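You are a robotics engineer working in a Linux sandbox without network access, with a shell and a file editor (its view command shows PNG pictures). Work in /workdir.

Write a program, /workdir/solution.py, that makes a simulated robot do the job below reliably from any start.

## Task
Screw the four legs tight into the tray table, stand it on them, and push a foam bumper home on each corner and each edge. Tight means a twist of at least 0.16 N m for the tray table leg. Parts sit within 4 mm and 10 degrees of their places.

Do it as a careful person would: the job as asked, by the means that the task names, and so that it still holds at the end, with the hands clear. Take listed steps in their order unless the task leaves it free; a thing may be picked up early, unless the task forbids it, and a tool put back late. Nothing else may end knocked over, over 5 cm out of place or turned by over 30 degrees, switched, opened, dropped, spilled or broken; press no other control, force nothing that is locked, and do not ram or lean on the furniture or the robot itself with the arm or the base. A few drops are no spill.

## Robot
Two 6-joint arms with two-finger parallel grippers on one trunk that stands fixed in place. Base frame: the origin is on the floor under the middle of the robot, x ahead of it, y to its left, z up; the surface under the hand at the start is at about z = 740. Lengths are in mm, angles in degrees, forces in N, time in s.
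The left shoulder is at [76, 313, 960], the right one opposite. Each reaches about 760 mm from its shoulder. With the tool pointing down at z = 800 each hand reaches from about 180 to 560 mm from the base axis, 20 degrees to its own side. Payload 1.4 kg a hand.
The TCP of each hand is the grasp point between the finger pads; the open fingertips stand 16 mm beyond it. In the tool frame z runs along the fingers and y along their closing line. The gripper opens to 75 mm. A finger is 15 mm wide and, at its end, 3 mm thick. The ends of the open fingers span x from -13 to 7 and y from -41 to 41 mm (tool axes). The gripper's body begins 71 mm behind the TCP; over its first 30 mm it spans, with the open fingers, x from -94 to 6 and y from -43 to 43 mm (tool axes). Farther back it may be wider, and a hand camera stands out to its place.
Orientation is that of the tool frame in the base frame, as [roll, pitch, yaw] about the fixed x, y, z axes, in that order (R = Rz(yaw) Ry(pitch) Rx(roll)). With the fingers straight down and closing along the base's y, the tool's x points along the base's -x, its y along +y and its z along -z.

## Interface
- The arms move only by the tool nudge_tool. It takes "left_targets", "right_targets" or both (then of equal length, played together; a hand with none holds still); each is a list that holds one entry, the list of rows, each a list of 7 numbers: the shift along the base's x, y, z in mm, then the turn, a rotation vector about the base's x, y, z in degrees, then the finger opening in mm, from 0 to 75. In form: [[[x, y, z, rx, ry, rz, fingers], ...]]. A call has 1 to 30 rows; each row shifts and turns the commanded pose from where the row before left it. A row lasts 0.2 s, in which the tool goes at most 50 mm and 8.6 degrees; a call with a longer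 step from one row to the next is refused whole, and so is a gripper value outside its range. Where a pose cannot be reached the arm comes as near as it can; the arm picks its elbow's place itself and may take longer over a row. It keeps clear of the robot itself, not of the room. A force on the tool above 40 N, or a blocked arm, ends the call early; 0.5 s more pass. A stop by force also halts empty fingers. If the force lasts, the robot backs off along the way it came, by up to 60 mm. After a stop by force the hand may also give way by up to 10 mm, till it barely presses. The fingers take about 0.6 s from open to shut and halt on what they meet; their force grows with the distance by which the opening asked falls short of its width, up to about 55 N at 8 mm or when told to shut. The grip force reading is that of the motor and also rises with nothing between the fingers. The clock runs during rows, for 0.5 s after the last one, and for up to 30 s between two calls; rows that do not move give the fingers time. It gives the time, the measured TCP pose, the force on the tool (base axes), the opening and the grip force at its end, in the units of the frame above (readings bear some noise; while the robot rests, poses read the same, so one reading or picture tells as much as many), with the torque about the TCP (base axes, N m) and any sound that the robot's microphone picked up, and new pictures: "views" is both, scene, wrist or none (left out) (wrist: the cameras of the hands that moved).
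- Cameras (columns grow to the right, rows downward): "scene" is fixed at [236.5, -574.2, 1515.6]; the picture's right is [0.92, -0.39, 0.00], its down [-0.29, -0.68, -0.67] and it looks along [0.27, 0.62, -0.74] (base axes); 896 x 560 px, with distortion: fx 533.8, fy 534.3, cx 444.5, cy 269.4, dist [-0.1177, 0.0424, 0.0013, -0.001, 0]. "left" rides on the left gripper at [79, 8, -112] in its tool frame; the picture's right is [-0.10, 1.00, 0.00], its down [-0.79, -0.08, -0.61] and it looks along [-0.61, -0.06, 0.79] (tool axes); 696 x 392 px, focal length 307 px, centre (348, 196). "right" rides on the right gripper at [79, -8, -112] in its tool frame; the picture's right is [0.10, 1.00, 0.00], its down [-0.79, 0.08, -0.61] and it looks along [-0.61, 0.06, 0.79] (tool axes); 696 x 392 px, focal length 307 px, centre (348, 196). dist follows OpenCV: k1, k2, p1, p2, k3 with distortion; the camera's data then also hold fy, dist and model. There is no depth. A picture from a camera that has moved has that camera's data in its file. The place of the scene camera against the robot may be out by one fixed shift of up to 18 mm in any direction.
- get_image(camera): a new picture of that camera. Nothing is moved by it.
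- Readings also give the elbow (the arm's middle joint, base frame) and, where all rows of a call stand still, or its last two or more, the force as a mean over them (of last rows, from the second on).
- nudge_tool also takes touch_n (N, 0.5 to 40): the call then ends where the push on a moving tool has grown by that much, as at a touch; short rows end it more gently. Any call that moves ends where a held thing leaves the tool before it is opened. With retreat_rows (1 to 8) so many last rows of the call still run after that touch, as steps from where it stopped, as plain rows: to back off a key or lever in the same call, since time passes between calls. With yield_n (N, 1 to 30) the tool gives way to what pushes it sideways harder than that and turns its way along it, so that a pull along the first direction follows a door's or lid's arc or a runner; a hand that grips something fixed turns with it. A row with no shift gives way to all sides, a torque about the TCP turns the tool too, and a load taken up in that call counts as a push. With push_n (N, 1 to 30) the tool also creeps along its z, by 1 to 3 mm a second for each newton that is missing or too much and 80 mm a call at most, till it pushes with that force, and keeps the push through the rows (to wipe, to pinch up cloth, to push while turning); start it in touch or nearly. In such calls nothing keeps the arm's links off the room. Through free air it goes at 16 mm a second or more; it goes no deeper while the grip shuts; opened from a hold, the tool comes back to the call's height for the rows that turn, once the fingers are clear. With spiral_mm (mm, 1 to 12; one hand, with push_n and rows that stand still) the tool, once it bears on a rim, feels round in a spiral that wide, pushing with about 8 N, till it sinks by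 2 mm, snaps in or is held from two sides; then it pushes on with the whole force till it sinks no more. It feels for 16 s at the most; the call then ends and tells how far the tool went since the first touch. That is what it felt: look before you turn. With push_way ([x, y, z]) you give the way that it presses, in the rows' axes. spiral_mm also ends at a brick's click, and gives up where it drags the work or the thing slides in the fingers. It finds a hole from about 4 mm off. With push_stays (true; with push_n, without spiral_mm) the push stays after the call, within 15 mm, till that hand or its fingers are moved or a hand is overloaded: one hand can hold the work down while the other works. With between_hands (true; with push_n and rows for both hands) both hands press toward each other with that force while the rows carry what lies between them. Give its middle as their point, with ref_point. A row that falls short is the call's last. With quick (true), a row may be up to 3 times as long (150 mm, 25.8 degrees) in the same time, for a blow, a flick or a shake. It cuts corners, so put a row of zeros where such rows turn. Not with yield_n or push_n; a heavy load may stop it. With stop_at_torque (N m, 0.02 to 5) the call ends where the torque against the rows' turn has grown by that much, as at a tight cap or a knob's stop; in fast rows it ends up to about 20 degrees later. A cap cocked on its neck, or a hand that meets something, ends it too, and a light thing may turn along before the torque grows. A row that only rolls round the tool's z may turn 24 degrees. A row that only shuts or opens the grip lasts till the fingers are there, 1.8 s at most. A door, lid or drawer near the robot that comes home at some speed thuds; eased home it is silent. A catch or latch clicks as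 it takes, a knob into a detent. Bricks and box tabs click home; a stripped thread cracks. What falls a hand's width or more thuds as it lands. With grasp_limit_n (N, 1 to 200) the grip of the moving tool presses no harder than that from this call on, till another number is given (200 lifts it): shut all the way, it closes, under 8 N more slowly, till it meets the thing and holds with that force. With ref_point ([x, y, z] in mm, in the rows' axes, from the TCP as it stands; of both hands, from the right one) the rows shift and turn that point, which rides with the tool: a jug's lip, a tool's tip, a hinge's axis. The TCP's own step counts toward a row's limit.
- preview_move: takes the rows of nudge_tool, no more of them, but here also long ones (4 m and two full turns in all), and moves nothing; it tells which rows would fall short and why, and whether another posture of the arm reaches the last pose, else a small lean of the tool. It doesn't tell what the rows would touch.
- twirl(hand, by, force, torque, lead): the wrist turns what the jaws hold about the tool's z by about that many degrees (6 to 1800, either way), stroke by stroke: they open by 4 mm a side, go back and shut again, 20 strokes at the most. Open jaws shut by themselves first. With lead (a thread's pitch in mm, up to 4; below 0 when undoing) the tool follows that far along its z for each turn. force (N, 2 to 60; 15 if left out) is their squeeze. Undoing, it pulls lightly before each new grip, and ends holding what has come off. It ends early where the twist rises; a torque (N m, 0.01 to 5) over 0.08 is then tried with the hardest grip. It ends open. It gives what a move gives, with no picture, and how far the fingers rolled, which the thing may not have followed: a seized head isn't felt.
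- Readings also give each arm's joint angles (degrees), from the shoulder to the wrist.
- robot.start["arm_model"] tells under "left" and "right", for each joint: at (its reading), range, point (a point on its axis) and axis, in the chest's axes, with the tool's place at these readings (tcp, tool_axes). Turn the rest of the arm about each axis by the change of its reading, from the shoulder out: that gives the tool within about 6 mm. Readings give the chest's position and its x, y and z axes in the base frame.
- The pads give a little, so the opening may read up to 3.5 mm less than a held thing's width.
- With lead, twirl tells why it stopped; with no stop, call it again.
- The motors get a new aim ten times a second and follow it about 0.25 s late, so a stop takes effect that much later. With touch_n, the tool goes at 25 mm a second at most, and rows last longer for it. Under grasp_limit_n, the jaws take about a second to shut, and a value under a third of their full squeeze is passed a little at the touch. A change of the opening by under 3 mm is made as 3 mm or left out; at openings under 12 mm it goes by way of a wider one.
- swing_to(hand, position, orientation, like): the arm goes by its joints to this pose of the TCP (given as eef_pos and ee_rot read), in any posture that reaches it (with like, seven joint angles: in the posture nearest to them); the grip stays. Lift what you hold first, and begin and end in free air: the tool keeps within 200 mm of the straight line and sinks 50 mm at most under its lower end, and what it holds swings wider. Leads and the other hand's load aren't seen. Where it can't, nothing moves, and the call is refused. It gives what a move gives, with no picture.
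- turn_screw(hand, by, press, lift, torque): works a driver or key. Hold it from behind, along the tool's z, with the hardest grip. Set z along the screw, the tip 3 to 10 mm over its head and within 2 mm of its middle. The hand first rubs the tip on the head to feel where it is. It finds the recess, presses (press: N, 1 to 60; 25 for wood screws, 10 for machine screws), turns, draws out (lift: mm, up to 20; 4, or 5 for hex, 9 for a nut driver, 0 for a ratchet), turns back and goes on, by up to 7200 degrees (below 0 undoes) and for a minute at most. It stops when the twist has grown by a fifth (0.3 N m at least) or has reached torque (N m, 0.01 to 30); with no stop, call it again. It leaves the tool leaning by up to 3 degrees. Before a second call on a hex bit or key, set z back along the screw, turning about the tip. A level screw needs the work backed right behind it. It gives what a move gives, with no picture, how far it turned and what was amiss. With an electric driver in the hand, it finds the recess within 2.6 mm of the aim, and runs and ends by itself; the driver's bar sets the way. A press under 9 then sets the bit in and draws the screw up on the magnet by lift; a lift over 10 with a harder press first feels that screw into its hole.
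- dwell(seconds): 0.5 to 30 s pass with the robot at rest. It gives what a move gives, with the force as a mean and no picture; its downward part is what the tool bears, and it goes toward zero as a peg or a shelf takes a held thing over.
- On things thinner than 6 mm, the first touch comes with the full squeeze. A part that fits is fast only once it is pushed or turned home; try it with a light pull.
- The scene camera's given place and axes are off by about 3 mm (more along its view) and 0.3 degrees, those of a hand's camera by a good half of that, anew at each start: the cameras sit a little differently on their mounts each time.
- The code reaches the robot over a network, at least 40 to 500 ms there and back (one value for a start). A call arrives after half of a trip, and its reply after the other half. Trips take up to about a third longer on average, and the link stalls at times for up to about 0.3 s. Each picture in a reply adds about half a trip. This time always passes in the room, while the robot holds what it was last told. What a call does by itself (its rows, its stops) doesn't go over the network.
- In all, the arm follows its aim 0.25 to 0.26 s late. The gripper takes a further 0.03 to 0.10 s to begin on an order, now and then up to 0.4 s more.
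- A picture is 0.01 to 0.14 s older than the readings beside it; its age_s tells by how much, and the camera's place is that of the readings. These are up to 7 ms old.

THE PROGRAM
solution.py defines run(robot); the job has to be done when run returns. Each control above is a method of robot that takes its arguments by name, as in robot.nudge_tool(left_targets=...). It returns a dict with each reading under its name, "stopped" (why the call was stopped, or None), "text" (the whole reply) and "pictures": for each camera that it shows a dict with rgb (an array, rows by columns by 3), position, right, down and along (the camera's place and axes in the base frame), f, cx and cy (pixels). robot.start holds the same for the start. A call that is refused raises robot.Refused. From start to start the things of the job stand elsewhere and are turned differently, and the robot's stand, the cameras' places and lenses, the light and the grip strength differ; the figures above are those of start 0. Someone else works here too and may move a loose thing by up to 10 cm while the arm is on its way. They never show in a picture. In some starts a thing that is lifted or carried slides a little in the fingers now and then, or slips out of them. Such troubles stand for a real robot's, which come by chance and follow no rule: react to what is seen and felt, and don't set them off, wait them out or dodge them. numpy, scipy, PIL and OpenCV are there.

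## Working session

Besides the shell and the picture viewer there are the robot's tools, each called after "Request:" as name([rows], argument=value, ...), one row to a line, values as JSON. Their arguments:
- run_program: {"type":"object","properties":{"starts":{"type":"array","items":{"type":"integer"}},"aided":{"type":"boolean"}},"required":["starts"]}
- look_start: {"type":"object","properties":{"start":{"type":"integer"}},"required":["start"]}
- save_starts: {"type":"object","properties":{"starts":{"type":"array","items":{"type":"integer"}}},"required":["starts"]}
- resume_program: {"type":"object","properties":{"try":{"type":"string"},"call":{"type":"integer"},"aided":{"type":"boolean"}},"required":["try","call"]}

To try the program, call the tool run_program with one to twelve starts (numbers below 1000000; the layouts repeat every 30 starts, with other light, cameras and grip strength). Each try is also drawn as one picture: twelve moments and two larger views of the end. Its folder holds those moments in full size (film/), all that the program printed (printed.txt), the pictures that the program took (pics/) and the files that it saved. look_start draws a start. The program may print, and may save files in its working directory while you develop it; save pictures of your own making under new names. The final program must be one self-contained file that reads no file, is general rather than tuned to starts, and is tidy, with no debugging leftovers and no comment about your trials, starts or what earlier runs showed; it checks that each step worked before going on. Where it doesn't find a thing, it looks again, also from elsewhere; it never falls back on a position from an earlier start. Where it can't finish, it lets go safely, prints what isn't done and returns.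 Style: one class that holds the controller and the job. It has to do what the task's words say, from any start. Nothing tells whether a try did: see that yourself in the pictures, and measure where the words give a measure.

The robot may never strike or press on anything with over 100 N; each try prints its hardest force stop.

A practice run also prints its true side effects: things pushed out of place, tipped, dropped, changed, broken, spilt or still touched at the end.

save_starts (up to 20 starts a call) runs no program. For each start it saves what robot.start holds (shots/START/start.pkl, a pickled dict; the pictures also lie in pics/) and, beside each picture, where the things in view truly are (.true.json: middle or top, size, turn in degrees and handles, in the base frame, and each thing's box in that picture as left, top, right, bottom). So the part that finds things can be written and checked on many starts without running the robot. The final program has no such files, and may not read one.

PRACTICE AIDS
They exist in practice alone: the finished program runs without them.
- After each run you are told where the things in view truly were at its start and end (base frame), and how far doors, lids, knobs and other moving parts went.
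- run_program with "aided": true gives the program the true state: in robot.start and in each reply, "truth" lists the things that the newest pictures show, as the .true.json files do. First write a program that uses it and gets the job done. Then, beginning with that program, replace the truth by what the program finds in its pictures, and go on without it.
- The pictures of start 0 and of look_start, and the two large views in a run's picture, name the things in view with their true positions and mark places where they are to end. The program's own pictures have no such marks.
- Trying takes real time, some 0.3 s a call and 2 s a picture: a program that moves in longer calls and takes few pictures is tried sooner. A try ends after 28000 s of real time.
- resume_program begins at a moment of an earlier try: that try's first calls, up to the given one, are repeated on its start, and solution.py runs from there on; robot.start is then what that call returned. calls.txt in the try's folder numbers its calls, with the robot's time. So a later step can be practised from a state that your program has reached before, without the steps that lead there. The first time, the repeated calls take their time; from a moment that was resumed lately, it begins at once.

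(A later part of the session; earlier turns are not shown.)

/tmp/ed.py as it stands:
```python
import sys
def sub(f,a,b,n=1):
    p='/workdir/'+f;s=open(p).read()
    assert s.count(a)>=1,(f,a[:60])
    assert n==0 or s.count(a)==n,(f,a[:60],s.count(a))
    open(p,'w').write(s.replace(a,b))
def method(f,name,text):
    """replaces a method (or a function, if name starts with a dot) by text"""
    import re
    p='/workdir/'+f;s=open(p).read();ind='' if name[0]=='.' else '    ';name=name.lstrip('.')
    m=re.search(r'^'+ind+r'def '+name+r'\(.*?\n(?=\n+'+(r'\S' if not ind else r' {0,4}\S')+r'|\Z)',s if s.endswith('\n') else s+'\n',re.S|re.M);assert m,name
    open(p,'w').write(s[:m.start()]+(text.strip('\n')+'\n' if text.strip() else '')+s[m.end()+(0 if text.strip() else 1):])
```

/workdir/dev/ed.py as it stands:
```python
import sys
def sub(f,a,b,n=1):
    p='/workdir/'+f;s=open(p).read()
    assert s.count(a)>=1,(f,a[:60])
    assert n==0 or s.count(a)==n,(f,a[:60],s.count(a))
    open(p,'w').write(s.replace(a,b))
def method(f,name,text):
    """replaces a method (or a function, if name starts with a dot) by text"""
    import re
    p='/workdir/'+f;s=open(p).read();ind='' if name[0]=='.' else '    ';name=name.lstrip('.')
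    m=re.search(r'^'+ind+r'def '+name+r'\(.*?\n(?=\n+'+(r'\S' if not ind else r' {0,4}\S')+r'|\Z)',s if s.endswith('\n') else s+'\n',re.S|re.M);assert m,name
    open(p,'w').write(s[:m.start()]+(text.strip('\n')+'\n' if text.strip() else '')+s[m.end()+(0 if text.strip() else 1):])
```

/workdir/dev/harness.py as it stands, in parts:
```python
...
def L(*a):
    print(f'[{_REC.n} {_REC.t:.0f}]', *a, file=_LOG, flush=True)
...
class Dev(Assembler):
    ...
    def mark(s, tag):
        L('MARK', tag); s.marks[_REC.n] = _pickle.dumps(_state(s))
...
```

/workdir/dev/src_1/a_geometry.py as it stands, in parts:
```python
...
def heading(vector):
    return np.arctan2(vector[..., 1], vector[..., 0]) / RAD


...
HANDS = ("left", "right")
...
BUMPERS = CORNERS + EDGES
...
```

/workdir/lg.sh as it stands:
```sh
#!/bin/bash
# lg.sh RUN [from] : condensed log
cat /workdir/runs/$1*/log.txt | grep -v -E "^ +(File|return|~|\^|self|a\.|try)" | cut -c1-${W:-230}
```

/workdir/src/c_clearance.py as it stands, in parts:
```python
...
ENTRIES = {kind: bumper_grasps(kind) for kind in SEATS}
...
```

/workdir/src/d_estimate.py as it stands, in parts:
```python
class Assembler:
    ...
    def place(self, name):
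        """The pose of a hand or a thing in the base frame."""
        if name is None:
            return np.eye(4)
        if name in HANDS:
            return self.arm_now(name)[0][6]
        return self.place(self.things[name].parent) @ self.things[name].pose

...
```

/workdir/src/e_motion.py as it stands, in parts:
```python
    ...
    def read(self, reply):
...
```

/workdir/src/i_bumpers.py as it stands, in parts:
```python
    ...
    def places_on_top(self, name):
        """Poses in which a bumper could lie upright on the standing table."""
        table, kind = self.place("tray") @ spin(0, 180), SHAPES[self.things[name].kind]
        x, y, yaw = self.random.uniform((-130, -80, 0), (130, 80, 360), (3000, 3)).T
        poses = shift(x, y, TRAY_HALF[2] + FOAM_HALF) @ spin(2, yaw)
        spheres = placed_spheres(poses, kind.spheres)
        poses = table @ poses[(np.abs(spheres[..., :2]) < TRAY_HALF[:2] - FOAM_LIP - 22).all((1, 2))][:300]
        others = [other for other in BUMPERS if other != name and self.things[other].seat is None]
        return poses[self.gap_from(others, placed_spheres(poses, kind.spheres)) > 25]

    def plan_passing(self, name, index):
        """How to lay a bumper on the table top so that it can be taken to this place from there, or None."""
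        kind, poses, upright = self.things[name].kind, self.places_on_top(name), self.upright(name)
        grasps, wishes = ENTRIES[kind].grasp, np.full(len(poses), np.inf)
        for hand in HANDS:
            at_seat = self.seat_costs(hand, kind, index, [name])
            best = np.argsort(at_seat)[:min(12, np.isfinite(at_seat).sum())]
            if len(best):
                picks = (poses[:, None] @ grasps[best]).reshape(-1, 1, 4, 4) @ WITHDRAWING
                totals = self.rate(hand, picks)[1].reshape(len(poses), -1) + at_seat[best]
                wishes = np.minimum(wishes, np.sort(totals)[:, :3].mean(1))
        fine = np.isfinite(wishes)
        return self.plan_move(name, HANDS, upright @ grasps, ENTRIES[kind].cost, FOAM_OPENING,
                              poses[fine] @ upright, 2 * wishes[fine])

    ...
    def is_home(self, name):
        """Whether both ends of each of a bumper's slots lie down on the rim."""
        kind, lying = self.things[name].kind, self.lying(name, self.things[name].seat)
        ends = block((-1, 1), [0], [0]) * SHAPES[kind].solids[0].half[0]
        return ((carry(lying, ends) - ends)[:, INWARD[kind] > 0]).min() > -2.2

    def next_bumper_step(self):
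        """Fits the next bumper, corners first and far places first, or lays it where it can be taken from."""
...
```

```bash
cd /workdir; cat src/d_estimate.py
```

```text
class Assembler:
    """The estimate of the scene, the control of the arms, and the job."""

    def __init__(self, robot):
        self.robot = robot
        self.arms, self.things, self.views, self.done = {}, {}, [], set()
        self.pushes, self.levels_needed, self.snaps = dict.fromkeys(BUMPERS, 0), dict.fromkeys(SEATS, 0), 0
        self.random = np.random.default_rng(0)
        self.cov = np.diag(np.tile(ERROR_SPREAD, 2) ** 2)
        for i, hand in enumerate(HANDS):
            start, picture = robot.start, robot.start["pictures"][hand]
            grip, camera = read_pose(start, hand), shift(*picture["position"])
            camera[:3, :3] = Rotation.from_matrix(np.transpose(
                [picture["right"], picture["down"], picture["along"]])).as_matrix()
            joints = from_readings(hand, start[hand + "_joint angles"])
            self.arms[hand] = SimpleNamespace(
                errors=ERROR_MEAN.copy(), block=slice(36 * i, 36 * i + 36),
                lens=inverse(grip) @ camera, reference=board_colour(picture["rgb"]),
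                size=picture["rgb"].shape[:2], focal=picture["f"],
                centre=np.array([picture["cx"], picture["cy"]]) - 0.5, joints=joints, lag=np.zeros(6),
                command=joints, aim=joints, load=np.zeros(6), way=np.zeros(6), bias=np.zeros(6),
                friction=IDLE_FRICTION.copy(), lessons=0, rows=0, opening=75.0, width=start[hand + "_grip_width"],
                held=None, placed=None)

    # ------------------------------------------------------------------------------- the estimate

    def joint_error(self, hand, joints, lag):
        errors = self.arms[hand].errors
        return (errors[ZERO] + errors[DRIFT] + errors[SAG] * own_weight(chain(hand, joints))
                + errors[PLAY] * np.clip(lag / (0.8 * FRICTION), -1, 1) - FLEX * lag)

    def footing(self, hand):
        return shift(*BASE[hand]) @ motion(self.arms[hand].errors[FOOT]) @ shift(*-BASE[hand])

    def frames(self, hand, joints, lag=0.0):
        """Where the links truly are at these readings."""
        return self.footing(hand) @ chain(hand, joints + self.joint_error(hand, joints, lag))

    def joints_for(self, hand, poses, lag=0.0):
        """The readings at which the tool truly has these poses."""
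        true = solve(hand, inverse(self.footing(hand)) @ poses)
        return true - self.joint_error(hand, true - self.arms[hand].errors[ZERO], lag)

    def arm_now(self, hand):
        arm = self.arms[hand]
        if arm.placed is None:
            frames = self.frames(hand, arm.joints, arm.lag)
            axes = joint_axes(frames)
            screws = np.c_[np.cross(frames[:6, :3, 3], axes) * RAD, axes].T
            arm.placed = frames, np.hstack([
                screws, screws * own_weight(chain(hand, arm.joints)),
                screws * np.clip(arm.lag / (0.8 * FRICTION), -1, 1), screws,
                adjoint(shift(*BASE[hand])), np.zeros((6, 6))])
        return arm.placed

    def place(self, name):
        """The pose of a hand or a thing in the base frame."""
        if name is None:
            return np.eye(4)
        if name in HANDS:
            return self.arm_now(name)[0][6]
        return self.place(self.things[name].parent) @ self.things[name].pose

    def drawn(self, name):
        """A thing's pose together with the squeeze that foam gets between the fingers."""
        thing = self.things[name]
        if name not in BUMPERS or thing.parent not in HANDS:
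            return self.place(name)
        squeeze = np.clip((self.arms[thing.parent].width + 1) / FOAM_WIDTH, 0.3, 1)
        return self.place(thing.parent) @ np.diag([1, squeeze, 1, 1]) @ thing.pose

    def twist(self, name):
        """How a hand or a thing moves with each number of the filter's state."""
        if name in self.things:
            matrix = self.twist(self.things[name].parent)
            matrix[:, self.things[name].block] += adjoint(self.place(name))
            return matrix
        matrix = np.zeros((6, len(self.cov)))
        if name in HANDS:
            matrix[:, self.arms[name].block] = self.arm_now(name)[1]
        return matrix

    def camera(self, hand):
        arm = self.arms[hand]
        return self.place(hand) @ arm.lens @ motion(arm.errors[MOUNT])

    def set_joints(self, hand, joints, lag):
        """Takes new readings; the further the arm has moved, the less of its drift is known."""
        arm = self.arms[hand]
        kept = np.exp(-np.abs(joints - arm.joints).max() / 30 - 0.02)
        index = np.arange(len(self.cov))[arm.block][DRIFT]
        self.cov[index] *= kept
        self.cov[:, index] *= kept
        self.cov[index, index] += (1 - kept ** 2) * ERROR_SPREAD[DRIFT] ** 2
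        arm.errors[DRIFT] *= kept
        arm.joints, arm.lag, arm.placed = joints, lag, None

    def correct(self, step):
        for arm in self.arms.values():
            arm.errors, arm.placed = arm.errors + step[arm.block], None
        for thing in self.things.values():
            thing.pose = thing.pose @ motion(step[thing.block])

    def observe(self, rows, residuals, spread):
        """A measurement that is linear in the filter's state."""
        noise = np.diag(np.broadcast_to(spread, len(rows)) ** 2)
        gain = self.cov @ rows.T @ np.linalg.inv(rows @ self.cov @ rows.T + noise)
        self.cov = self.cov - gain @ rows @ self.cov
        self.correct(gain @ residuals)

    def snapshot(self):
        return (self.cov.copy(), {hand: arm.errors.copy() for hand, arm in self.arms.items()},
                {name: SimpleNamespace(**vars(thing)) for name, thing in self.things.items()})

    def restore(self, snapshot):
        self.cov = snapshot[0].copy()
        for hand, arm in self.arms.items():
            arm.errors, arm.placed = snapshot[1][hand].copy(), None
        self.things = {name: SimpleNamespace(**vars(thing)) for name, thing in snapshot[2].items()}

    def put(self, name, pose, spread):
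        """Takes a thing to be at this pose, whatever was believed before."""
        if name not in self.things:
            size = len(self.cov)
            self.cov = np.pad(self.cov, (0, 6))
            self.things[name] = SimpleNamespace(kind=name.rstrip(" 1234"), block=slice(size, size + 6))
        thing = self.things[name]
        thing.pose, thing.parent, thing.seat, thing.lost = pose, None, None, False
        self.cov[thing.block] = self.cov[:, thing.block] = 0
        self.loosen(name, spread)

    def loosen(self, name, spread, frame=None):
        """Allows for a thing having moved: along and about the axes of a frame or of the base."""
        pose, index = self.place(name), self.things[name].block
        mixing = adjoint(inverse(pose) @ (shift(*pose[:3, 3]) if frame is None else frame)) * spread
        self.cov[index, index] += mixing @ mixing.T

    def attach(self, name, parent):
        """From now on the thing moves with this hand or thing, or stays where it is."""
        thing, pose = self.things[name], self.place(name)
        change = np.eye(len(self.cov))
        change[thing.block] += adjoint(inverse(pose)) @ (self.twist(thing.parent) - self.twist(parent))
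        self.cov = change @ self.cov @ change.T
        thing.pose, thing.parent = inverse(self.place(parent)) @ pose, parent

    def constrain(self, name, parent, frame, twist, spread):
        """The thing lies by this twist, in the frame's axes, from where it is believed to be."""
        known = np.isfinite(spread)
        rows = adjoint(inverse(frame)) @ (self.twist(name) - self.twist(parent))
        self.observe(rows[known], np.asarray(twist)[known], np.asarray(spread)[known])

    def ground(self, points, but=None):
        """The height of the desk, the board or the flat tray under each point."""
        local = carry(inverse(self.place("board")), points)
        level = np.where((np.abs(local[..., :2]) < BOARD_HALF).all(-1), BOARD_TOP, DESK)
        if "tray" in self.things and but != "tray" and abs(self.place("tray")[2, 2]) > 0.99:
            local, top = carry(inverse(self.place("tray")), points), self.place("tray")[2, 3] + TRAY_HALF[2]
            level = np.where((np.abs(local[..., :2]) < TRAY_HALF[:2] - 2).all(-1)
                             & (points[..., 2] > top - 8), top, level)
        return level

    def lowest(self, name):
        """The point of a thing, with what is fixed to it, that is nearest to the ground; its height."""
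        points = np.concatenate([carry(self.place(part), SHAPES[self.things[part].kind].samples[:, 0])
                                 for part in [name] + self.riders(name)])
        heights = points[:, 2] - self.ground(points, name)
        return points[np.argmin(heights)], heights.min()

    def touches_ground(self, name, spread=0.4):
        point, height = self.lowest(name)
        if abs(height) < 12:
            self.constrain(name, None, shift(*point), -height * np.r_[Z, 0, 0, 0],
                           [np.inf, np.inf, spread, np.inf, np.inf, np.inf])

    def stands_upright(self, name):
        """The thing rests on the ground with its z axis upward or downward."""
        pose = self.place(name)
        self.constrain(name, None, shift(*pose[:3, 3]),
                       np.r_[0, 0, 0, aligning(pose[:3, 2] * np.sign(pose[2, 2]), Z)],
                       [np.inf, np.inf, np.inf, 0.15, 0.15, np.inf])
        self.touches_ground(name, 0.25)

    # ------------------------------------------------------------------------------------ seeing

    def view_of(self, hand, picture):
        arm = self.arms[hand]
        rgb = picture["rgb"].astype(np.float32)
        colours = classify(rgb, arm.reference)
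        colours[gripper_mask(hand, arm.width, colours.shape)] = HIDDEN
        shades = np.dstack([rgb[..., 0] - rgb[..., 1], rgb[..., 2] - rgb[..., 1], 0.35 * rgb[..., 1]])
        return SimpleNamespace(hand=hand, joints=arm.joints, lag=arm.lag, colours=colours,
                               shades=shades, light=rgb[..., 1].copy(), focal=arm.focal, centre=arm.centre,
                               spheres=self.spheres_now(OTHER[hand]))

    def cast(self, view, pixels):
        """What each pixel should show: the thing's name, the colour and the depth."""
        camera = self.camera(view.hand)
        directions = rays(view, camera, pixels)
        depths = np.full(len(pixels), np.inf)
        names, colours = np.full(len(pixels), "", object), np.full(len(pixels), PLAIN)
        for name, thing in self.things.items():
            eye = inverse(self.drawn(name)) @ camera
            local = rays(view, eye, pixels)
            for piece in SHAPES[thing.kind].pieces:
                if piece.planes is not None and self.is_known(name):
                    depth = entry_depth(piece, eye[:3, 3], local)
                    nearer = depth < depths
                    depths[nearer], names[nearer], colours[nearer] = depth[nearer], name, piece.colour
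        offsets = view.spheres[:, :3] - camera[:3, 3]
        along = unit(directions) @ offsets.T
        covered = ((length(offsets) ** 2 - along ** 2 < (view.spheres[:, 3] + 6) ** 2) & (along > 0)
                   & (along < (depths * length(directions))[:, None])).any(1)
        names[covered], colours[covered] = "", HIDDEN
        return names, colours, depths

    def outlines(self, view, names):
        """The parts of the things' outlines that nothing hides and that stand out in colour."""
        camera = self.camera(view.hand)
        whole = {name: silhouette(view, camera, SHAPES[self.things[name].kind], self.drawn(name))
                 for name in names}
        probes = [project(view, camera, carry(self.drawn(name), points))[:, None]
                  + normals[:, None] * np.array([[-1.5], [1.5], [4.0]])
                  for name, (points, normals, _, _) in whole.items()]
        if not probes:
            return {}
        shown, colours, _ = (found.reshape(-1, 3) for found in
                             self.cast(view, np.concatenate(probes).reshape(-1, 2)))
        outlines, first = {}, 0
        for name, parts in whole.items():
            rows, colour = slice(first, first + len(parts[0])), parts[2]
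            first = rows.stop
            keep = ((shown[rows, 0] == name) & (colours[rows, 0] == colour)
                    & BORDERS[colour[:, None], colours[rows, 1:]].all(1))
            if keep.sum() > 2:
                outlines[name] = [part[keep] for part in (*parts, colours[rows, 1])]
        return outlines

    def fit(self, view, names):
        """Updates the filter with these things' outlines; tells how well each was borne out."""
        arm, total, widest = self.arms[view.hand], np.zeros(len(self.cov)), np.inf
        for share in (1, 0.6, 0.35, 0.2, 0.1, 0, 0):
            if share and widest < 3.5:
                continue
            if widest > 5:
                outlines = self.outlines(view, names)
            camera, camera_twist = self.camera(view.hand), self.twist(view.hand)
            camera_twist[:, arm.block][:, MOUNT] = adjoint(camera)
            information, pull = np.zeros_like(self.cov), np.zeros_like(total)
            support, widest = {}, 0
            for name, (points, normals, colours, spans, beyond) in outlines.items():
                world = carry(self.drawn(name), points)
                pixels, depth = project(view, camera, world), (world - camera[:3, 3]) @ camera[:3, 2]
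                slope = np.c_[view.focal * normals, -((pixels - view.centre) * normals).sum(1)]
                slope = slope @ camera[:3, :3].T / np.maximum(depth, 10)[:, None]
                rows = np.c_[slope, np.cross(world, slope) * RAD]
                relative = self.twist(name) - camera_twist
                spread = np.sqrt(np.abs((rows @ (relative @ self.cov @ relative.T) * rows).sum(1)))
                reach = 2.6 + share * np.minimum(2.5 * spread, 36)
                distance, found = find_edges(view, pixels, normals, colours, beyond, reach)
                weights = (found * spans / (1 + spans.sum() / 400) / 12
                           / (0.12 + ((reach - 2.6) / 3) ** 2) / (1 + (3.5 * distance / reach) ** 2))
                weights *= 0.03 if name == "leaflet" and len(names) > 1 else 1
                information += relative.T @ (rows.T * weights @ rows) @ relative
                pull += relative.T @ (rows.T @ (weights * distance))
                support[name] = agreement(normals, spans, found & (np.abs(distance) < 1.6))
                widest = max(widest, reach.max())
            system = np.eye(len(total)) + self.cov @ information
            step = np.linalg.solve(system, self.cov @ (pull + information @ total)) - total
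            self.correct(step)
            total += step
        self.cov = np.linalg.solve(system, self.cov)
        self.cov = (self.cov + self.cov.T) / 2
        return support

    def revisit(self, views, names):
        """Fits things in earlier views."""
        now = {hand: (arm.joints, arm.lag) for hand, arm in self.arms.items()}
        supports = []
        for view in views:
            self.set_joints(view.hand, view.joints, view.lag)
            supports.append(self.fit(view, names))
        for hand in HANDS:
            self.set_joints(hand, *now[hand])
        return supports

    def unexplained(self, view):
        """The view with what known things account for blanked, its camera, and their depths."""
        arm, (rows, columns) = self.arms[view.hand], view.colours.shape
        now = arm.joints, arm.lag
        arm.joints, arm.lag, arm.placed = view.joints, view.lag, None
        pixels = np.stack(grid(np.arange(1.5, rows, 4), np.arange(1.5, columns, 4))[::-1], -1)
        names, expected, depths = (found.reshape(-1, columns // 4) for found in self.cast(view, pixels))
        camera = self.camera(view.hand)
        (arm.joints, arm.lag), arm.placed = now, None

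        def covering(mask):
            return ndimage.binary_dilation(mask).repeat(4, 0).repeat(4, 1)[:rows, :columns]

        colours = view.colours.copy()
        if self.is_known("tray") and self.is_known("leaflet"):
            colours[(colours == WOOD) & ~covering((names == "tray") | (names == "leaflet"))] = LEG_WOOD
        for colour in (FOAM, LEG_WOOD, DARK):
            colours[covering(expected == colour) & (colours == colour)] = HIDDEN
        if not self.is_known("leaflet"):
            colours[covering(names == "tray")] = PLAIN
        colours[covering(expected == HIDDEN)] = HIDDEN
        colours[covering(names == "leaflet") & (colours == FOAM)] = PLAIN
        depths = np.where(names == "board", 9999, np.minimum(depths, 9999)).astype(np.float32)
        return SimpleNamespace(colours=colours, depths=depths, camera=camera, light=view.light,
                               focal=view.focal, centre=view.centre)

    def is_known(self, name):
        thing = self.things.get(name)
        return bool(thing) and not thing.lost and (thing.parent != "tray" or self.is_known("tray"))

    def levels(self):
        """The heights on which a loose thing may lie."""
        if self.is_known("tray"):
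            return [BOARD_TOP, self.place("tray")[2, 3] + TRAY_HALF[2]]
        return [BOARD_TOP]

    def search(self, name, views, rests=None):
        """Looks for a thing among what the views show and no known thing accounts for."""
        kind = SHAPES[name.rstrip(" 1234")]
        if name in self.things:
            self.things[name].lost = True
        blanked = [self.unexplained(view) for view in views]
        yaws = {"board": [0], "leaflet": [-30, -15, 0, 15, 30]}.get(name, np.arange(0, 360, 15))
        starts = []
        for level in self.levels():
            for rest in kind.rests if rests is None else rests:
                height = level + rest[2, 3]
                spots = seeds(blanked, kind, height)
                if level > BOARD_TOP:
                    local = carry(inverse(self.place("tray")), spots)
                    spots = spots[(np.abs(local[:, :2]) < TRAY_HALF[:2]).all(1)]
                turns = spin(2, [0] if name.startswith("leg") and abs(rest[2, 2]) > 0.9 else yaws)
                starts.append((shift(*spots.T)[:, None] @ turns @ shift(0, 0, -rest[2, 3]) @ rest)
                              .reshape(-1, 4, 4))
        spread = np.array([min(kind.spacing / 2, 10)] * 2 + [0, 0, 0, 2 if name == "board" else 6])
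        if kind.spacing < 20:
            spread[2:5] = (2.5, 4, 4) if name.startswith("leg") else (1, 1, 1)
        starts = np.concatenate(starts)
        if not len(starts):
            return False
        before, best, most = self.snapshot(), None, -np.inf
        for pose, score in zip(*best_matches(blanked, kind, starts, spread, self.random)):
            if score < (0.4 if kind.spacing < 30 else 0.1):
                continue
            if name.startswith(("long", "short")):
                pose = slot_turned_right(blanked, pose, kind.solids[0].half[0])
            self.put(name, pose, spread + [1, 1, 0.4, 0.15, 0.15, 0] if name != "board" else (15, 20, 0, 0, 0, 2))
            if name.startswith("leg") and abs(pose[2, 2]) > 0.9:
                self.stands_upright(name)
            elif name.startswith("leg"):
                self.loosen(name, (0, 0, 8, 0, 0, 0), pose)
            nearest = [views[i] for i in np.argsort([-match([view], kind, pose)[0] for view in blanked])]
            self.revisit(nearest[:3], [name])
            if name in PARTS:
                self.touches_ground(name)
            supports = [support[name] for support in self.revisit(nearest, [name]) if name in support]
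            evidence = sum(found.pixels * (found.share + found.worst - 0.8) for found in supports)
            self.note(name, score, evidence, supports)
            if evidence > most:
                best, most = self.snapshot(), evidence
            self.restore(before)
        if most > 40:
            self.restore(best)
        return most > 40

    def note(self, *a):
        pass

    def absorb(self, view):
        """Brings the estimate up to date with a new view, allowing for things that have moved."""
        self.views = [earlier for earlier in self.views[-9:] if earlier is not view] + [view]
        names = [name for name in self.things if self.is_known(name)]
        before = self.snapshot()
        support = self.fit(view, names)
        doubtful = [name for name, found in support.items()
                    if name != "board" and found.pixels > 40
                    and (found.share < 0.15 if name == "leaflet" else found.worst < 0.45)]
        failed = []
        for _ in range(2 if doubtful else 0):
            self.restore(before)
            for name in set(doubtful) - set(failed):
                free = self.things[name].seat is None
                self.loosen(name, (7, 7, 2, 2, 2, 5) if free else (2, 2, 2, 1, 1, 1))
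            second = self.fit(view, [name for name in names if name not in failed])
            support.update(second)
            if failed:
                break
            failed = [name for name in doubtful if name not in second or second[name].worst < 0.55]
            if not failed:
                break
        for name in set(doubtful) - set(failed):
            if name in PARTS and self.things[name].parent is None:
                self.touches_ground(name)
        for name in failed:
            thing = self.things[name]
            if thing.parent is None and support[name].pixels > 80 and support[name].share < 0.5:
                thing.lost = True
        return support
```

```bash
cd /workdir; python3 - <<'E'
exec(open('/workdir/dev/ed.py').read())
sub('src/i_bumpers.py','''        grasps, wishes = ENTRIES[kind].grasp, np.full(len(poses), np.inf)
        for hand in HANDS:
''','''        grasps, wishes = ENTRIES[kind].grasp, np.full(len(poses), np.inf)
        for hand in HANDS if len(poses) else ():
''')
sub('src/i_bumpers.py','''        others = [other for other in BUMPERS if other != name and self.things[other].seat is None]
        return poses[''','''        others = [other for other in BUMPERS if other != name and self.things[other].seat is None]
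        return poses if not len(poses) else poses[''')
E
cat > dev/m_b4.py <<'E'
def main(a):
    a.things['tray'].lost=False;a.done|={'corner bumper 2'};a.done-={'corner bumper 1','corner bumper 3'};a.pushes=dict.fromkeys(BUMPERS,0)
    for i in range(14):
        if a.done>=set(BUMPERS): break
        a.mark('step');a.next_bumper_step()
        for n in BUMPERS:
            if a.pushes[n]>=2 and a.is_home(n): a.done.add(n)
    L('tray',a.place('tray')[:3,3],heading(a.place('tray')[:3,0]),a.done)
E
timeout 500 python3 dev/sim.py m_b4 041_start22:365 2>&1 | tail -30; python3 build.py m_b4 041_start22 365
```

```text
Traceback (most recent call last):
  File "/workdir/dev/sim.py", line 42, in <module>
    try: main(a)
         ~~~~^^^
  File "<string>", line 5, in main
  File "<string>", line 2396, in next_bumper_step
RuntimeError: no bumper can be brought to its place

== 041_start22:365 calls 114 pics 21 t 266 cpu 16
2521 lines
```

```bash
cd /workdir; cat src/e_motion.py
```

```text
    # ------------------------------------------------------------------------------------ moving

    def read(self, reply):
        self.snaps += "snap" in reply["text"]
        for hand, arm in self.arms.items():
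            joints, finer = from_readings(hand, reply[hand + "_joint angles"]), solve(hand, read_pose(reply, hand))
            joints = finer if np.abs(finer - joints).max() < 0.4 else joints
            arm.width = reply[hand + "_grip_width"]
            if np.abs(joints - arm.joints).max() + np.abs(arm.command - joints - arm.lag).max() > 0.02:
                self.set_joints(hand, joints, arm.command - joints)

    def take_over(self, hand):
        """Commands the arm to where it is: a stop, or many rows, leave its command unknown."""
        arm = self.arms[hand]
        arm.command = arm.aim = np.clip(arm.joints, LOWEST, HIGHEST)
        arm.load, arm.way, arm.lag, arm.placed = np.zeros(6), np.zeros(6), np.zeros(6), None
        arm.rows = 0
        pose = tool(hand, arm.command)
        angles = Rotation.from_matrix(pose[:3, :3]).as_euler("xyz", degrees=True)
        try:
            self.read(self.robot.swing_to(hand=hand, position=pose[:3, 3].tolist(),
                                          orientation=angles.tolist(),
                                          like=to_readings(hand, arm.command)))
        except self.robot.Refused:
            pass

    def friction(self, hand, joints):
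        """How far each joint's command has to lead for it to move."""
        return self.arms[hand].friction + LOADED_FRICTION * np.abs(own_weight(chain(hand, joints)))

    def rows_for(self, tracks, hold, stretch=1):
        """Turns tracks of aims and loads into rows that make up for friction and the slow wrist."""
        commands = {}
        for hand, track in tracks.items():
            arm = self.arms[hand]
            track = np.concatenate([track, track[-1:].repeat(hold, 0)])
            steps = np.diff(track, axis=0)[:, :6]
            lead = np.concatenate([(steps[:-1] + steps[1:]) / 2, np.zeros((1, 6))]) * LEAD_ROWS
            commands[hand] = [arm.command]
            for point, step, ahead, friction in zip(track[1:], steps, lead, self.friction(hand, track[1:, :6])):
                arm.way = np.where(np.abs(step) > 0.01, np.sign(step), arm.way)
                commands[hand].append(np.clip(
                    point[:6] + point[6:] + ahead + arm.bias + arm.way * friction, LOWEST, HIGHEST))
            arm.rows += len(steps)
            arm.aim, arm.load, arm.command = track[-1, :6], track[-1, 6:], commands[hand][-1]
        for _ in range(6):
            poses = {hand: tool(hand, np.array(joints)) for hand, joints in commands.items()}
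            rows = {hand: difference(pose[1:], pose[:-1]) for hand, pose in poses.items()}
            too_long = np.any([(length(row[:, :3]) > 49 * stretch) | (length(row[:, 3:]) > 8.5 * stretch)
                               for row in rows.values()], 0)
            if not too_long.any():
                break
            for joints in commands.values():
                for i in np.flatnonzero(too_long)[::-1]:
                    joints.insert(i + 1, (joints[i] + joints[i + 1]) / 2)
        return {hand: np.c_[row, np.full(len(row), self.arms[hand].opening)] for hand, row in rows.items()}

    def send(self, rows, **options):
        """Plays rows; after a stop, takes the arms over where they are.  Tells why it stopped."""
        count = len(next(iter(rows.values())))
        for first in range(0, count, 30):
            targets = {hand + "_targets": [row[first:first + 30].tolist()] for hand, row in rows.items()}
            self.reply = self.robot.nudge_tool(**targets, **options)
            self.read(self.reply)
            if self.reply["stopped"]:
                reply = self.reply
                for hand in rows:
                    self.take_over(hand)
                return reply["stopped"]
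        return None

    def drive(self, paths, pace=1.0, hold=1, loads=None, fingers=(None, None), at_once=False,
              least=1e-3, may_stop=False, **options):
        """Moves arms together through joint angles.

        Loads are command offsets that make forces; fingers are openings for before and after;
        least is the least number of rows for each step.  At once means in one call: an arm that
        ends a call under a heavy load counts as blocked.
        """
        points = {}
        for hand, path in paths.items():
            arm, path = self.arms[hand], np.reshape(path, (-1, 6))
            load = np.broadcast_to(0 if loads is None else loads[hand], path.shape)
            start = np.r_[arm.joints if loads is None else arm.aim, arm.load]
            points[hand] = np.vstack([start, np.c_[path, load]])
            arm.opening = arm.opening if fingers[0] is None else float(fingers[0])
        rows_needed = least
        for hand, track in points.items():
            poses = tool(hand, track[:, :6] + track[:, 6:])
            steps = difference(poses[1:], poses[:-1])
            rows_needed = np.maximum(rows_needed, np.max(
                [length(steps[:, :3]) / 38, length(steps[:, 3:]) / 6.5,
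                 np.abs(np.diff(track, axis=0)).max(1) / 7], 0) / pace)
        clock = np.r_[0, np.cumsum(rows_needed)]
        if at_once:
            clock *= min(1, 22.9 / clock[-1])
        parts, is_quick = int(np.ceil(clock[-1] / 23)), bool(pace > 1.1)
        before = {hand: self.arms[hand].joints for hand in paths}
        for part in range(parts):
            count = int(np.ceil(clock[-1] / parts * 1.1 + min(clock[-1], 1.5) - 0.3)) or 1
            speeds = np.minimum(np.minimum(np.arange(count) + 1, count - np.arange(count)), 2.5)
            times = (part + np.r_[0, np.cumsum(speeds)] / speeds.sum()) * clock[-1] / parts
            tracks = {hand: np.transpose([np.interp(times, clock, column) for column in track.T])
                      for hand, track in points.items()}
            rows = self.rows_for(tracks, hold if part == parts - 1 else 0, 3 if is_quick else 1)
            for hand in paths:
                if part == 0 and fingers[0] is not None:
                    rows[hand] = np.vstack([self.finger_row(hand, fingers[0]), rows[hand]])
                if part == parts - 1 and fingers[1] is not None:
                    rows[hand] = np.vstack([rows[hand], self.finger_row(hand, fingers[1])])
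            stopped = self.send(rows, **options, **({"quick": True} if is_quick else {}))
            if stopped and may_stop:
                return
            if stopped:
                raise RuntimeError(f"a move was stopped: {stopped}")
        if loads is None and hold >= 2 and fingers[1] is None:
            for hand in paths:
                self.learn_friction(hand, before[hand])

    def learn_friction(self, hand, before):
        arm = self.arms[hand]
        miss = (arm.aim - arm.joints) * (np.abs(arm.aim - before) > 1)
        if np.abs(miss).max() < 1.6:
            arm.lessons += 1
            miss *= max(1 / (arm.lessons + 5), 0.05)
            arm.bias = np.clip(arm.bias + miss, -0.8, 0.8)
            arm.friction = np.clip(arm.friction + miss * arm.way, 0.4 * IDLE_FRICTION, 2 * IDLE_FRICTION)

    def settle(self, hand, pose, tolerances, tries=3):
        """Corrects the tool till it is within these tolerances of a pose; gives the share that it misses by."""
        arm = self.arms[hand]
        for attempt in range(tries + 1):
            miss = np.abs(difference(pose, self.place(hand)) / tolerances).max()
            if miss < 1 or attempt == tries:
                return miss
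            step = self.joints_for(hand, pose, arm.lag) - arm.joints
            worth_it = np.abs(step) > np.array([0.2, 0.1, 0.1, 0.3, 0.3, 0.5])
            start = np.where(worth_it, arm.joints, arm.aim)
            trim = np.where(step * arm.way > 0, arm.load + arm.aim - start, arm.load * ~worth_it)
            self.send(self.rows_for({hand: np.c_[[start, start + worth_it * step], [trim, trim]]}, 2))

    def glide(self, hand, poses, pace=0.4, hold=2, **options):
        """Moves the tool straight to a pose, or through several."""
        if poses.ndim == 2:
            poses = straight(self.place(hand), poses, 4)
        self.drive({hand: self.joint_path(hand, poses)}, pace, hold, **options)

    def joint_path(self, hand, poses, loads=0.0):
        """The readings along a way, with the backlash that each joint's direction brings."""
        arm = self.arms[hand]
        steps = np.diff(self.joints_for(hand, np.concatenate([[self.place(hand)], poses])), axis=0)
        ways = np.where(np.abs(steps) > 0.02, np.sign(steps), arm.way)
        return self.joints_for(hand, poses, ways * FRICTION + loads)

    def exert(self, moves, pace=0.4, hold=1, **options):
        """Moves tools together; moves gives each hand's poses, and the forces and moments to exert there."""
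        paths, loads = {}, {}
        for hand, (poses, forces, *moments) in moves.items():
            frames = chain(hand, self.joints_for(hand, poses))
            twisting = sum((joint_axes(frames) * moment[..., None, :]).sum(-1) for moment in moments)
            loads[hand] = (torques(frames, frames[:, 6, :3, 3], forces) + twisting) / STIFFNESS
            paths[hand] = self.joint_path(hand, poses, loads[hand])
        self.drive(paths, pace, hold, loads, **options)

    def relax(self, *hands):
        """Takes the strain out of arms that press on something."""
        for hand in hands:
            self.arms[hand].way = np.zeros(6)
        self.drive({hand: self.arms[hand].joints for hand in hands})

    def finger_row(self, hand, opening):
        self.arms[hand].opening = float(opening)
        return np.array([[0] * 6 + [opening]], float)

    def grip(self, hand, opening, **options):
        """Sets the fingers and gives the width that they come to."""
        self.send({hand: self.finger_row(hand, opening)}, **options)
        return self.arms[hand].width

    def pictures(self, *hands):
        self.send({hand: self.finger_row(hand, self.arms[hand].opening) for hand in hands}, views="wrist")
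        return [self.view_of(hand, self.reply["pictures"][hand]) for hand in hands]

    def look(self, hand):
        """Takes a picture and tells how well it bears out each thing."""
        return self.absorb(self.pictures(hand)[0])

    # ---------------------------------------------------------------------------------- planning

    def riders(self, name):
        """All things that move with this hand or thing."""
        return [rider for child, thing in self.things.items() if thing.parent == name
                for rider in [child] + self.riders(child)]

    def spheres_of(self, names, frame=None):
        """The spheres that cover these things, in the frame of a hand, a thing or the base."""
        return np.concatenate([np.zeros((0, 4))] + [
            placed_spheres(inverse(self.place(frame)) @ self.place(name),
                           SHAPES[self.things[name].kind].spheres) for name in names])

    def spheres_now(self, hand):
        return arm_spheres(self.arm_now(hand)[0], self.arms[hand].width)

    def gap_from(self, names, spheres):
        """The least distance of each set of spheres from these things."""
        flat, gaps = spheres.reshape(-1, 4), [np.full(spheres.shape[:-1], 99.0)]
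        low, high = (flat[:, :3] - flat[:, 3:]).min(0), (flat[:, :3] + flat[:, 3:]).max(0)
        for name in names:
            pose = self.place(name)
            for part in SHAPES[self.things[name].kind].solids:
                middle = (pose @ part.frame)[:3, 3]
                if length(middle - np.clip(middle, low, high)) < length(part.half) + 40:
                    gaps.append(gap_to(part, pose, spheres))
        return np.min(gaps, (0, -1))

    def clearance(self, spheres, ignore=(), floor=True):
        """The least distance of each set of spheres from the things, the desk and the robot's stand."""
        gaps = [gap_to(part, np.eye(4), spheres) for part in ROBOT_SOLIDS]
        if floor:
            board = np.abs(spheres[..., :2] - self.place("board")[:2, 3])
            level = np.where((board < BOARD_HALF + 3 + spheres[..., 3:]).all(-1), BOARD_TOP, DESK)
            gaps.append(spheres[..., 2] - spheres[..., 3] - level)
        names = [name for name in self.things if name not in ignore]
        return np.minimum(np.min(gaps, (0, -1)), self.gap_from(names, spheres))

    def spheres_at(self, hand, joints, opening):
        spheres = arm_spheres(self.frames(hand, joints), opening)
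        spheres[..., 3] += np.clip(spheres[..., 3] - 6, 0, 4)
        return spheres

    def arm_clearance(self, hand, joints, opening, ignore=(), other=True):
        """The clearance of an arm at these readings; what it holds isn't counted."""
        spheres = self.spheres_at(hand, joints, opening)
        gaps = self.clearance(spheres, list(ignore) + self.riders(hand))
        if other:
            gaps = np.minimum(gaps, between(spheres[..., ::2, :], self.spheres_now(OTHER[hand])[::2]) - 25)
        return gaps

    def way_clearance(self, hand, joints):
        """The clearance of an arm and of what it holds, at each of these readings."""
        arm, riders = self.arms[hand], self.riders(hand)
        gaps = self.arm_clearance(hand, joints, max(arm.width, arm.opening))
        if riders:
            spheres = placed_spheres(self.frames(hand, joints)[..., 6, :, :], self.spheres_of(riders, hand))
            gaps = np.minimum(gaps, self.clearance(spheres, riders))
            gaps = np.minimum(gaps, between(spheres, self.spheres_now(OTHER[hand])[::2]) - 15)
        return gaps

    def route(self, hand, goal):
        """A path of joint angles to the goal that keeps clear of everything, or None."""
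        start = self.arms[hand].joints
        ends = np.array([start, goal])
        end_gaps, poses = self.way_clearance(hand, ends), self.frames(hand, ends)[:, 6]

        def raised(end, height, back=0):
            shares = np.array([1, 0.75, 0.5])
            options = self.joints_for(hand, shift(0, 0, height * shares) @ poses[end] @ shift(0, 0, -back * shares))
            fine = slack(options) > -25
            return np.clip(options[np.argmax(fine)], LOWEST + 2, HIGHEST - 2) if fine.any() else ends[end]

        detours = [[]] + [[raised(0, first), raised(1, second)] for first, second in
                          ((40, 40), (100, 40), (40, 100), (100, 100), (170, 170))]
        for count in range(120):
            lifts = self.random.uniform(-20, (140, 70), (2, 2)).clip(0)
            middle = (start + goal) / 2 + self.random.normal([0, -20, -10, 0, 0, 0], [15, 15, 15, 15, 15, 30])
            detours.append([raised(0, *lifts[0]), *[np.clip(middle, LOWEST + 5, HIGHEST - 5)] * (count % 2),
                            raised(1, *lifts[1])])
        best, least = None, -8
        for detour in detours:
            path = subdivided(np.array([start, *detour, goal]), 2.5)
            run = np.r_[0, np.cumsum(length(np.diff(tool(hand, path)[:, :3, 3], axis=0)))]
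            needed = np.minimum(22, np.minimum(end_gaps[0] - 2 + run / 6, end_gaps[1] - 2 + (run[-1] - run) / 6))
            spare = (self.way_clearance(hand, path) - needed).min()
            if spare > least:
                best, least = path[1:], spare
            if spare >= 0:
                break
        return best

    def travel(self, hand, goal, hold=1):
        """Takes an arm to these joint angles, moving the other one out of the way if need be."""
        other = OTHER[hand]
        may_move = not self.arms[other].held
        if self.arms[hand].rows > 150:
            self.take_over(hand)
        if may_move and between(self.spheres_at(hand, goal, 50), self.spheres_now(other)) < 90:
            self.park(other)
        path = self.route(hand, goal)
        if path is None and may_move:
            self.park(other)
            path = self.route(hand, goal)
        if path is None:
            raise RuntimeError(f"the {hand} arm has no free way")
        self.drive({hand: path}, 1.0 if self.arms[hand].held else 1.4, hold)

    def is_parked(self, hand):
        return np.abs(self.arms[hand].joints - PARKED * MIRROR[hand]).max() < 6

    def park(self, hand):
        if not self.is_parked(hand):
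            path = self.route(hand, PARKED * MIRROR[hand])
            if path is None:
                raise RuntimeError(f"the {hand} arm has no free way back")
            self.drive({hand: path}, 1.4, hold=0)

    def rate(self, hand, poses):
        """The joint angles for sequences of poses, and how awkward each is: infinite if out of reach."""
        rough = solve(hand, inverse(self.footing(hand)) @ poses) - self.arms[hand].errors[ZERO]
        room = slack(rough).min(-1)
        cost = (np.maximum(9 - room, 0) ** 2 / 20 + (np.abs(rough[..., 4]).max(-1) / 70) ** 4
                + (np.abs(rough[..., 5]).max(-1) / 130) ** 2)
        return rough, np.where(room > 2.5, cost, np.inf)

    def feasible(self, hand, poses, costs, opening, ignore=(), margin=2.5, enough=40, carried=None):
        """The costs of sequences of poses, with awkwardness and closeness added; the cheapest only.

        Carried gives things that move along, and their motion at each pose of the sequence.
        """
        costs, checked = costs + self.rate(hand, poses)[1], np.full(len(poses), np.inf)
        order = np.argsort(costs)[:min(3000, np.isfinite(costs).sum())]
        batch = max(20, 500 // poses.shape[1])
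        for first in range(0, len(order), batch):
            chosen = order[first:first + batch]
            spheres = self.spheres_at(hand, self.joints_for(hand, poses[chosen]), opening)
            gaps = self.clearance(spheres, [*ignore, *self.riders(hand), *(carried[0] if carried else ())])
            if carried:
                gaps = np.minimum(gaps, self.gap_from(carried[0], placed_spheres(inverse(carried[1]), spheres)))
            gaps = gaps.min(-1)
            checked[chosen] = np.where(gaps > margin, costs[chosen] + 4 / np.maximum(gaps, 1), np.inf)
            if np.isfinite(checked).sum() >= enough:
                break
        return checked

    # ----------------------------------------------------------------------------------- finding

    def survey(self):
        """Looks over the desk from several sides, finds all things and calibrates the arms."""
        for hand in HANDS:
            self.take_over(hand)
            self.arms[hand].opening = 0.0
        views = []
        for joints in SURVEY:
            self.drive({hand: joints * MIRROR[hand] for hand in HANDS}, hold=2)
            views += self.pictures(*HANDS)
        if not self.search("board", views):
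            raise RuntimeError("the work board was not found")
        for name in PARTS[:1] + ["leaflet"] + PARTS[1:]:
            self.search(name, views)
        self.revisit(views, list(self.things))
        self.views = views
```

Request:
resume_program(try="041_start22", call=365, aided=true)

```text
start 22: the program ran to its end; ended at 1289 s after 47 calls; force stops 0; side effects: tray top is still touched; tray strip3 is still touched; picture: runs/042_start22/film.png
truly, at the start (base frame, mm): tray table top middle [360.0, 10.0, 760.0], turned -90.0 degrees; tray table leg middle [498.0, 287.0, 761.0], turned 95.0 degrees; tray table leg middle [468.0, 377.0, 761.0], turned -96.0 degrees; tray table leg middle [446.0, 215.0, 811.0], turned 16.0 degrees; tray table leg middle [507.0, 191.0, 762.0], turned -177.0 degrees; corner bumper middle [321.0, 244.0, 762.0], turned 45.0 degrees; corner bumper middle [321.0, 344.0, 762.0], turned 45.0 degrees; corner bumper middle [231.0, 244.0, 762.0], turned 45.0 degrees; corner bumper middle [231.0, 344.0, 762.0], turned 45.0 degrees; long edge bumper middle [360.0, -211.0, 762.0], turned 0.0 degrees; short edge bumper middle [280.0, -336.0, 762.0], turned 0.0 degrees; long edge bumper middle [360.0, -273.0, 762.0], turned 0.0 degrees; short edge bumper middle [440.0, -336.0, 762.0], turned 0.0 degrees; work board middle [360.0, 10.0, 743.0], turned -90.0 degrees; tray table leaflet middle [710.0, 101.0, 873.0], turned -87.0 degrees
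truly, at the end (base frame, mm): tray table top middle [386.0, -12.0, 876.0], turned -91.0 degrees; tray table leg middle [455.0, 104.0, 811.0], turned -74.0 degrees; tray table leg middle [321.0, 107.0, 811.0], turned 105.0 degrees; tray table leg middle [317.0, -127.0, 811.0], turned -54.0 degrees; corner bumper middle [490.0, 138.0, 884.0], turned 134.0 degrees; corner bumper middle [282.0, -161.0, 884.0], turned -46.0 degrees; corner bumper middle [484.0, -165.0, 884.0], turned 44.0 degrees; corner bumper middle [288.0, 142.0, 884.0], turned -136.0 degrees; long edge bumper middle [359.0, -210.0, 762.0], turned 0.0 degrees; short edge bumper middle [279.0, -335.0, 762.0], turned 0.0 degrees; long edge bumper middle [542.0, -27.0, 890.0], turned 80.0 degrees; work board middle [359.0, 11.0, 743.0], turned -90.0 degrees; tray table leaflet middle [710.0, 101.0, 873.0], turned -87.0 degrees
Traceback (most recent call last):
  File "solution.py", line 2496, in run
    try: main(a)
         ~~~~^^^
  File "solution.py", line 2515, in main
    a.mark('step');a.next_bumper_step()
                   ~~~~~~~~~~~~~~~~~~^^
  File "solution.py", line 2389, in next_bumper_step
    return self.fit_bumper(plan)
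           ~~~~~~~~~~~~~~~^^^^^^
  File "solution.py", line 2480, in method
    try: return getattr(Assembler, name)(s, *a, **k)
                ~~~~~~~~~~~~~~~~~~~~~~~~^^^^^^^^^^^^
  File "solution.py", line 2292, in fit_bumper
    raise RuntimeError(f"the {name} didn't go onto the rim")
RuntimeError: the long bumper 1 didn't go onto the rim

calls 412 time 1288.4 cpu 7 wall 199
```

```bash
cd /workdir; ./lg.sh 042 | cut -c1-260 | head -120
```

```text
[365 0] MARK step
[365 0] MARK push_home corner bumper 1
[365 0]   pushing corner bumper 1 1 left 3.9 at [-5.9 -5.9  8.4] [-0.1 -0.1 -1. ] slant 0.0 q [-16.  44.  62.  64.  -5. -59.] hold [376.   2. 903.]
[371 1167]   look left innov 1.5 0.39 
[371 1167]    rim [np.float64(1.93)] [ 0.5  0.  -0.3 -1.2 -0.1  0. ] ([492.0, 139.0, 884.0], 134.0, 90) ([388.0, -12.0, 876.0], -91.0, 180)
[372 1169]   settle left 0.58 calls 0
[373 1176] SOUND heard: snap
[373 1176] pushed 18.0 [-10.2 -10.2   0.  -12.7 -12.7   0. ] left p [511.7 164.7 891.2] q [-15.4  44.3  61.1  63.9  -5.6 -59.4] lag [ 0.4  1.2 -1.  -0.  -0.6  0.6] F [-3.5, 1.0, -0.4] [-0.02, -0.01, 0.03] w 27.4
[375 1179]   look left innov 0.5 0.14 
[375 1179]    rim [np.float64(1.96)] [ 1.1  1.3 -0.4 -0.6  0.1 -0.2] ([491.0, 138.0, 884.0], 134.0, 90) ([388.0, -12.0, 876.0], -91.0, 180)
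[376 1182] MARK step
[376 1182] MARK push_home corner bumper 3
[376 1182]   pushing corner bumper 3 0 right 2.1 at [-7.3 -7.3  9.9] [ 0.1 -0.1 -1. ] slant 0.0 q [ 9. 44. 63. 65. -3. 57.] hold [376.   3. 905.]
[381 1196]   look right innov 0.4 0.19 
[381 1196]    rim [np.float64(2.0)] [ 0.3 -1.1 -2.4 -1.2  1.   0.4] ([488.0, -165.0, 884.0], 44.0, 90) ([388.0, -12.0, 876.0], -91.0, 180)
[383 1200]   settle right 1.29 calls 1
[384 1206] SOUND heard: snap
[384 1206] pushed 18.0 [-13.3   5.4  -0.1 -12.6  12.8  -0.1] right p [ 508.  -178.6  893.8] q [ 8.4 43.2 64.4 64.6 -2.9 58.2] lag [-0.3 -1.8 -0.9 -0.8  0.6 -0.2] F [1.6, 0.9, -1.1] [0.0, 0.05, -0.04] w 27.7
[386 1209]   look right innov 0.5 0.15 
[386 1209]    rim [np.float64(2.0)] [ 1.  -0.1 -2.3 -1.2  0.9  0.3] ([485.0, -165.0, 884.0], 44.0, 90) ([386.0, -12.0, 876.0], -91.0, 180)
[387 1212] MARK step
[387 1212]   fitting 0 [500.9  -6. ] long bumper 1 right 4.3 at [40.1  4.   6.4] [ 0.6  0.  -0.8] q [ 30.  53.  50.  48. -26. -39.] hold [380. -33. 903.]
[387 1212] MARK fit_bumper 
[387 1212] MARK pick_up right long bumper 1 12
[389 1220]   look right innov 1.9 0.09 try:260/0.48/0.44 sh2:152/0.64/0.38
[391 1225]   grip right 0 -> 24.5 4.6
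[400 1254]   look right innov 0.8 0.24 lo1:474/0.97/0.97 lo1(array([ 0.5,  4.1, -2.5]), 77.0, 81)
[400 1254]    off [ -4.7 -47.8   0.2 -10.8   0.8 -11.6] 21.2 ([546.0, -23.0, 886.0], 77.0, 81) ([386.0, -12.0, 876.0], -91.0, 180)
[400 1254] MARK entry
[401 1260] entered right p [525.5  34.6 890. ] q [ 30.1  57.2  43.1  53.8 -28.7 -39.2] lag [ 0.3  1.   0.7  6.2 -1.1  5.9] F [-0.4, -1.5, -2.4] [0.12, -0.11, 0.78] w 32.4
[402 1261]   look right innov 0.4 0.12 lo1:379/0.07/0.02 lo1(array([-7.9,  6.4, -4. ]), 89.0, 94)
[402 1261]    off [  0.5 -19.4  -3.    0.2  -0.5  -9.6] 32.4 ([526.0, -20.0, 885.0], 89.0, 94) ([386.0, -12.0, 876.0], -91.0, 180)
[402 1261]    miss [ 2.8  1.2 -3.9]
[404 1266]   grip right 0 -> 29.5 43.1
[405 1268]   look right innov 0.6 0.21 lo1:362/0.99/0.97 lo1(array([ 1.4,  6.8, -1.3]), 81.0, 83)
[405 1268]    off [ -1.4 -55.2  12.2  -8.   -0.3  -8. ] 29.5 ([553.0, -23.0, 897.0], 81.0, 83) ([386.0, -12.0, 876.0], -91.0, 180)
[405 1268] MARK entry
[406 1274] entered right p [549.2  28.3 897. ] q [ 29.7  54.2  48.2  46.3 -24.  -40. ] lag [ 0.9  1.7  0.1  9.7 -2.8  8.6] F [3.4, -4.0, -1.2] [0.01, -0.21, 1.26] w 29.5
[407 1275]   look right innov 0.7 0.1 try:373/0.59/0.26 lo1:360/0.97/0.95 lo1(array([ 0.4,  7.5, -1.2]), 80.0, 86)
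[407 1275]    off [ -4.5 -45.    4.1  -5.3  -0.4  -8.8] 29.5 ([543.0, -26.0, 889.0], 80.0, 86) ([386.0, -12.0, 876.0], -91.0, 180)
[407 1275]    miss [ -2.6 -25.5   0.8]
[409 1280]   grip right 0 -> 29.5 42.6
[410 1281]   look right innov 0.2 0.08 try:384/0.77/0.59 lo1:352/1.00/1.00 lo1(array([ 1.6,  7.8, -1.9]), 78.0, 83)
[410 1281]    off [ -4.5 -49.9   2.7  -8.3   1.6 -10.3] 29.5 ([547.0, -27.0, 888.0], 78.0, 83) ([386.0, -12.0, 876.0], -91.0, 180)
[410 1281] MARK entry
[411 1287] entered right p [548.5  27.7 897.8] q [ 29.7  52.1  52.1  43.  -24.2 -39.8] lag [ 0.8  2.1 -0.6 10.5 -3.   8.5] F [4.8, -2.5, -0.9] [-0.16, -0.15, 1.2] w 29.5
[412 1288]   look right innov 0.2 0.03 try:372/0.56/0.21 lo1:365/0.95/0.95 lo1(array([ 1.2,  9.4, -1.4]), 80.0, 85)
[412 1288]    off [ -3.  -45.4   4.9  -6.1  -0.7  -8.8] 29.5 ([542.0, -27.0, 890.0], 80.0, 85) ([386.0, -12.0, 876.0], -91.0, 180)
[412 1288]    miss [ -1.2 -26.    0.6]
[412 1288] FAILED fit_bumper the long bumper 1 didn't go onto the rim
[412 1288] Traceback (most recent call last):
    raise RuntimeError(f"the {name} didn't go onto the rim")
RuntimeError: the long bumper 1 didn't go onto the rim

[412 1288] MARK end
```

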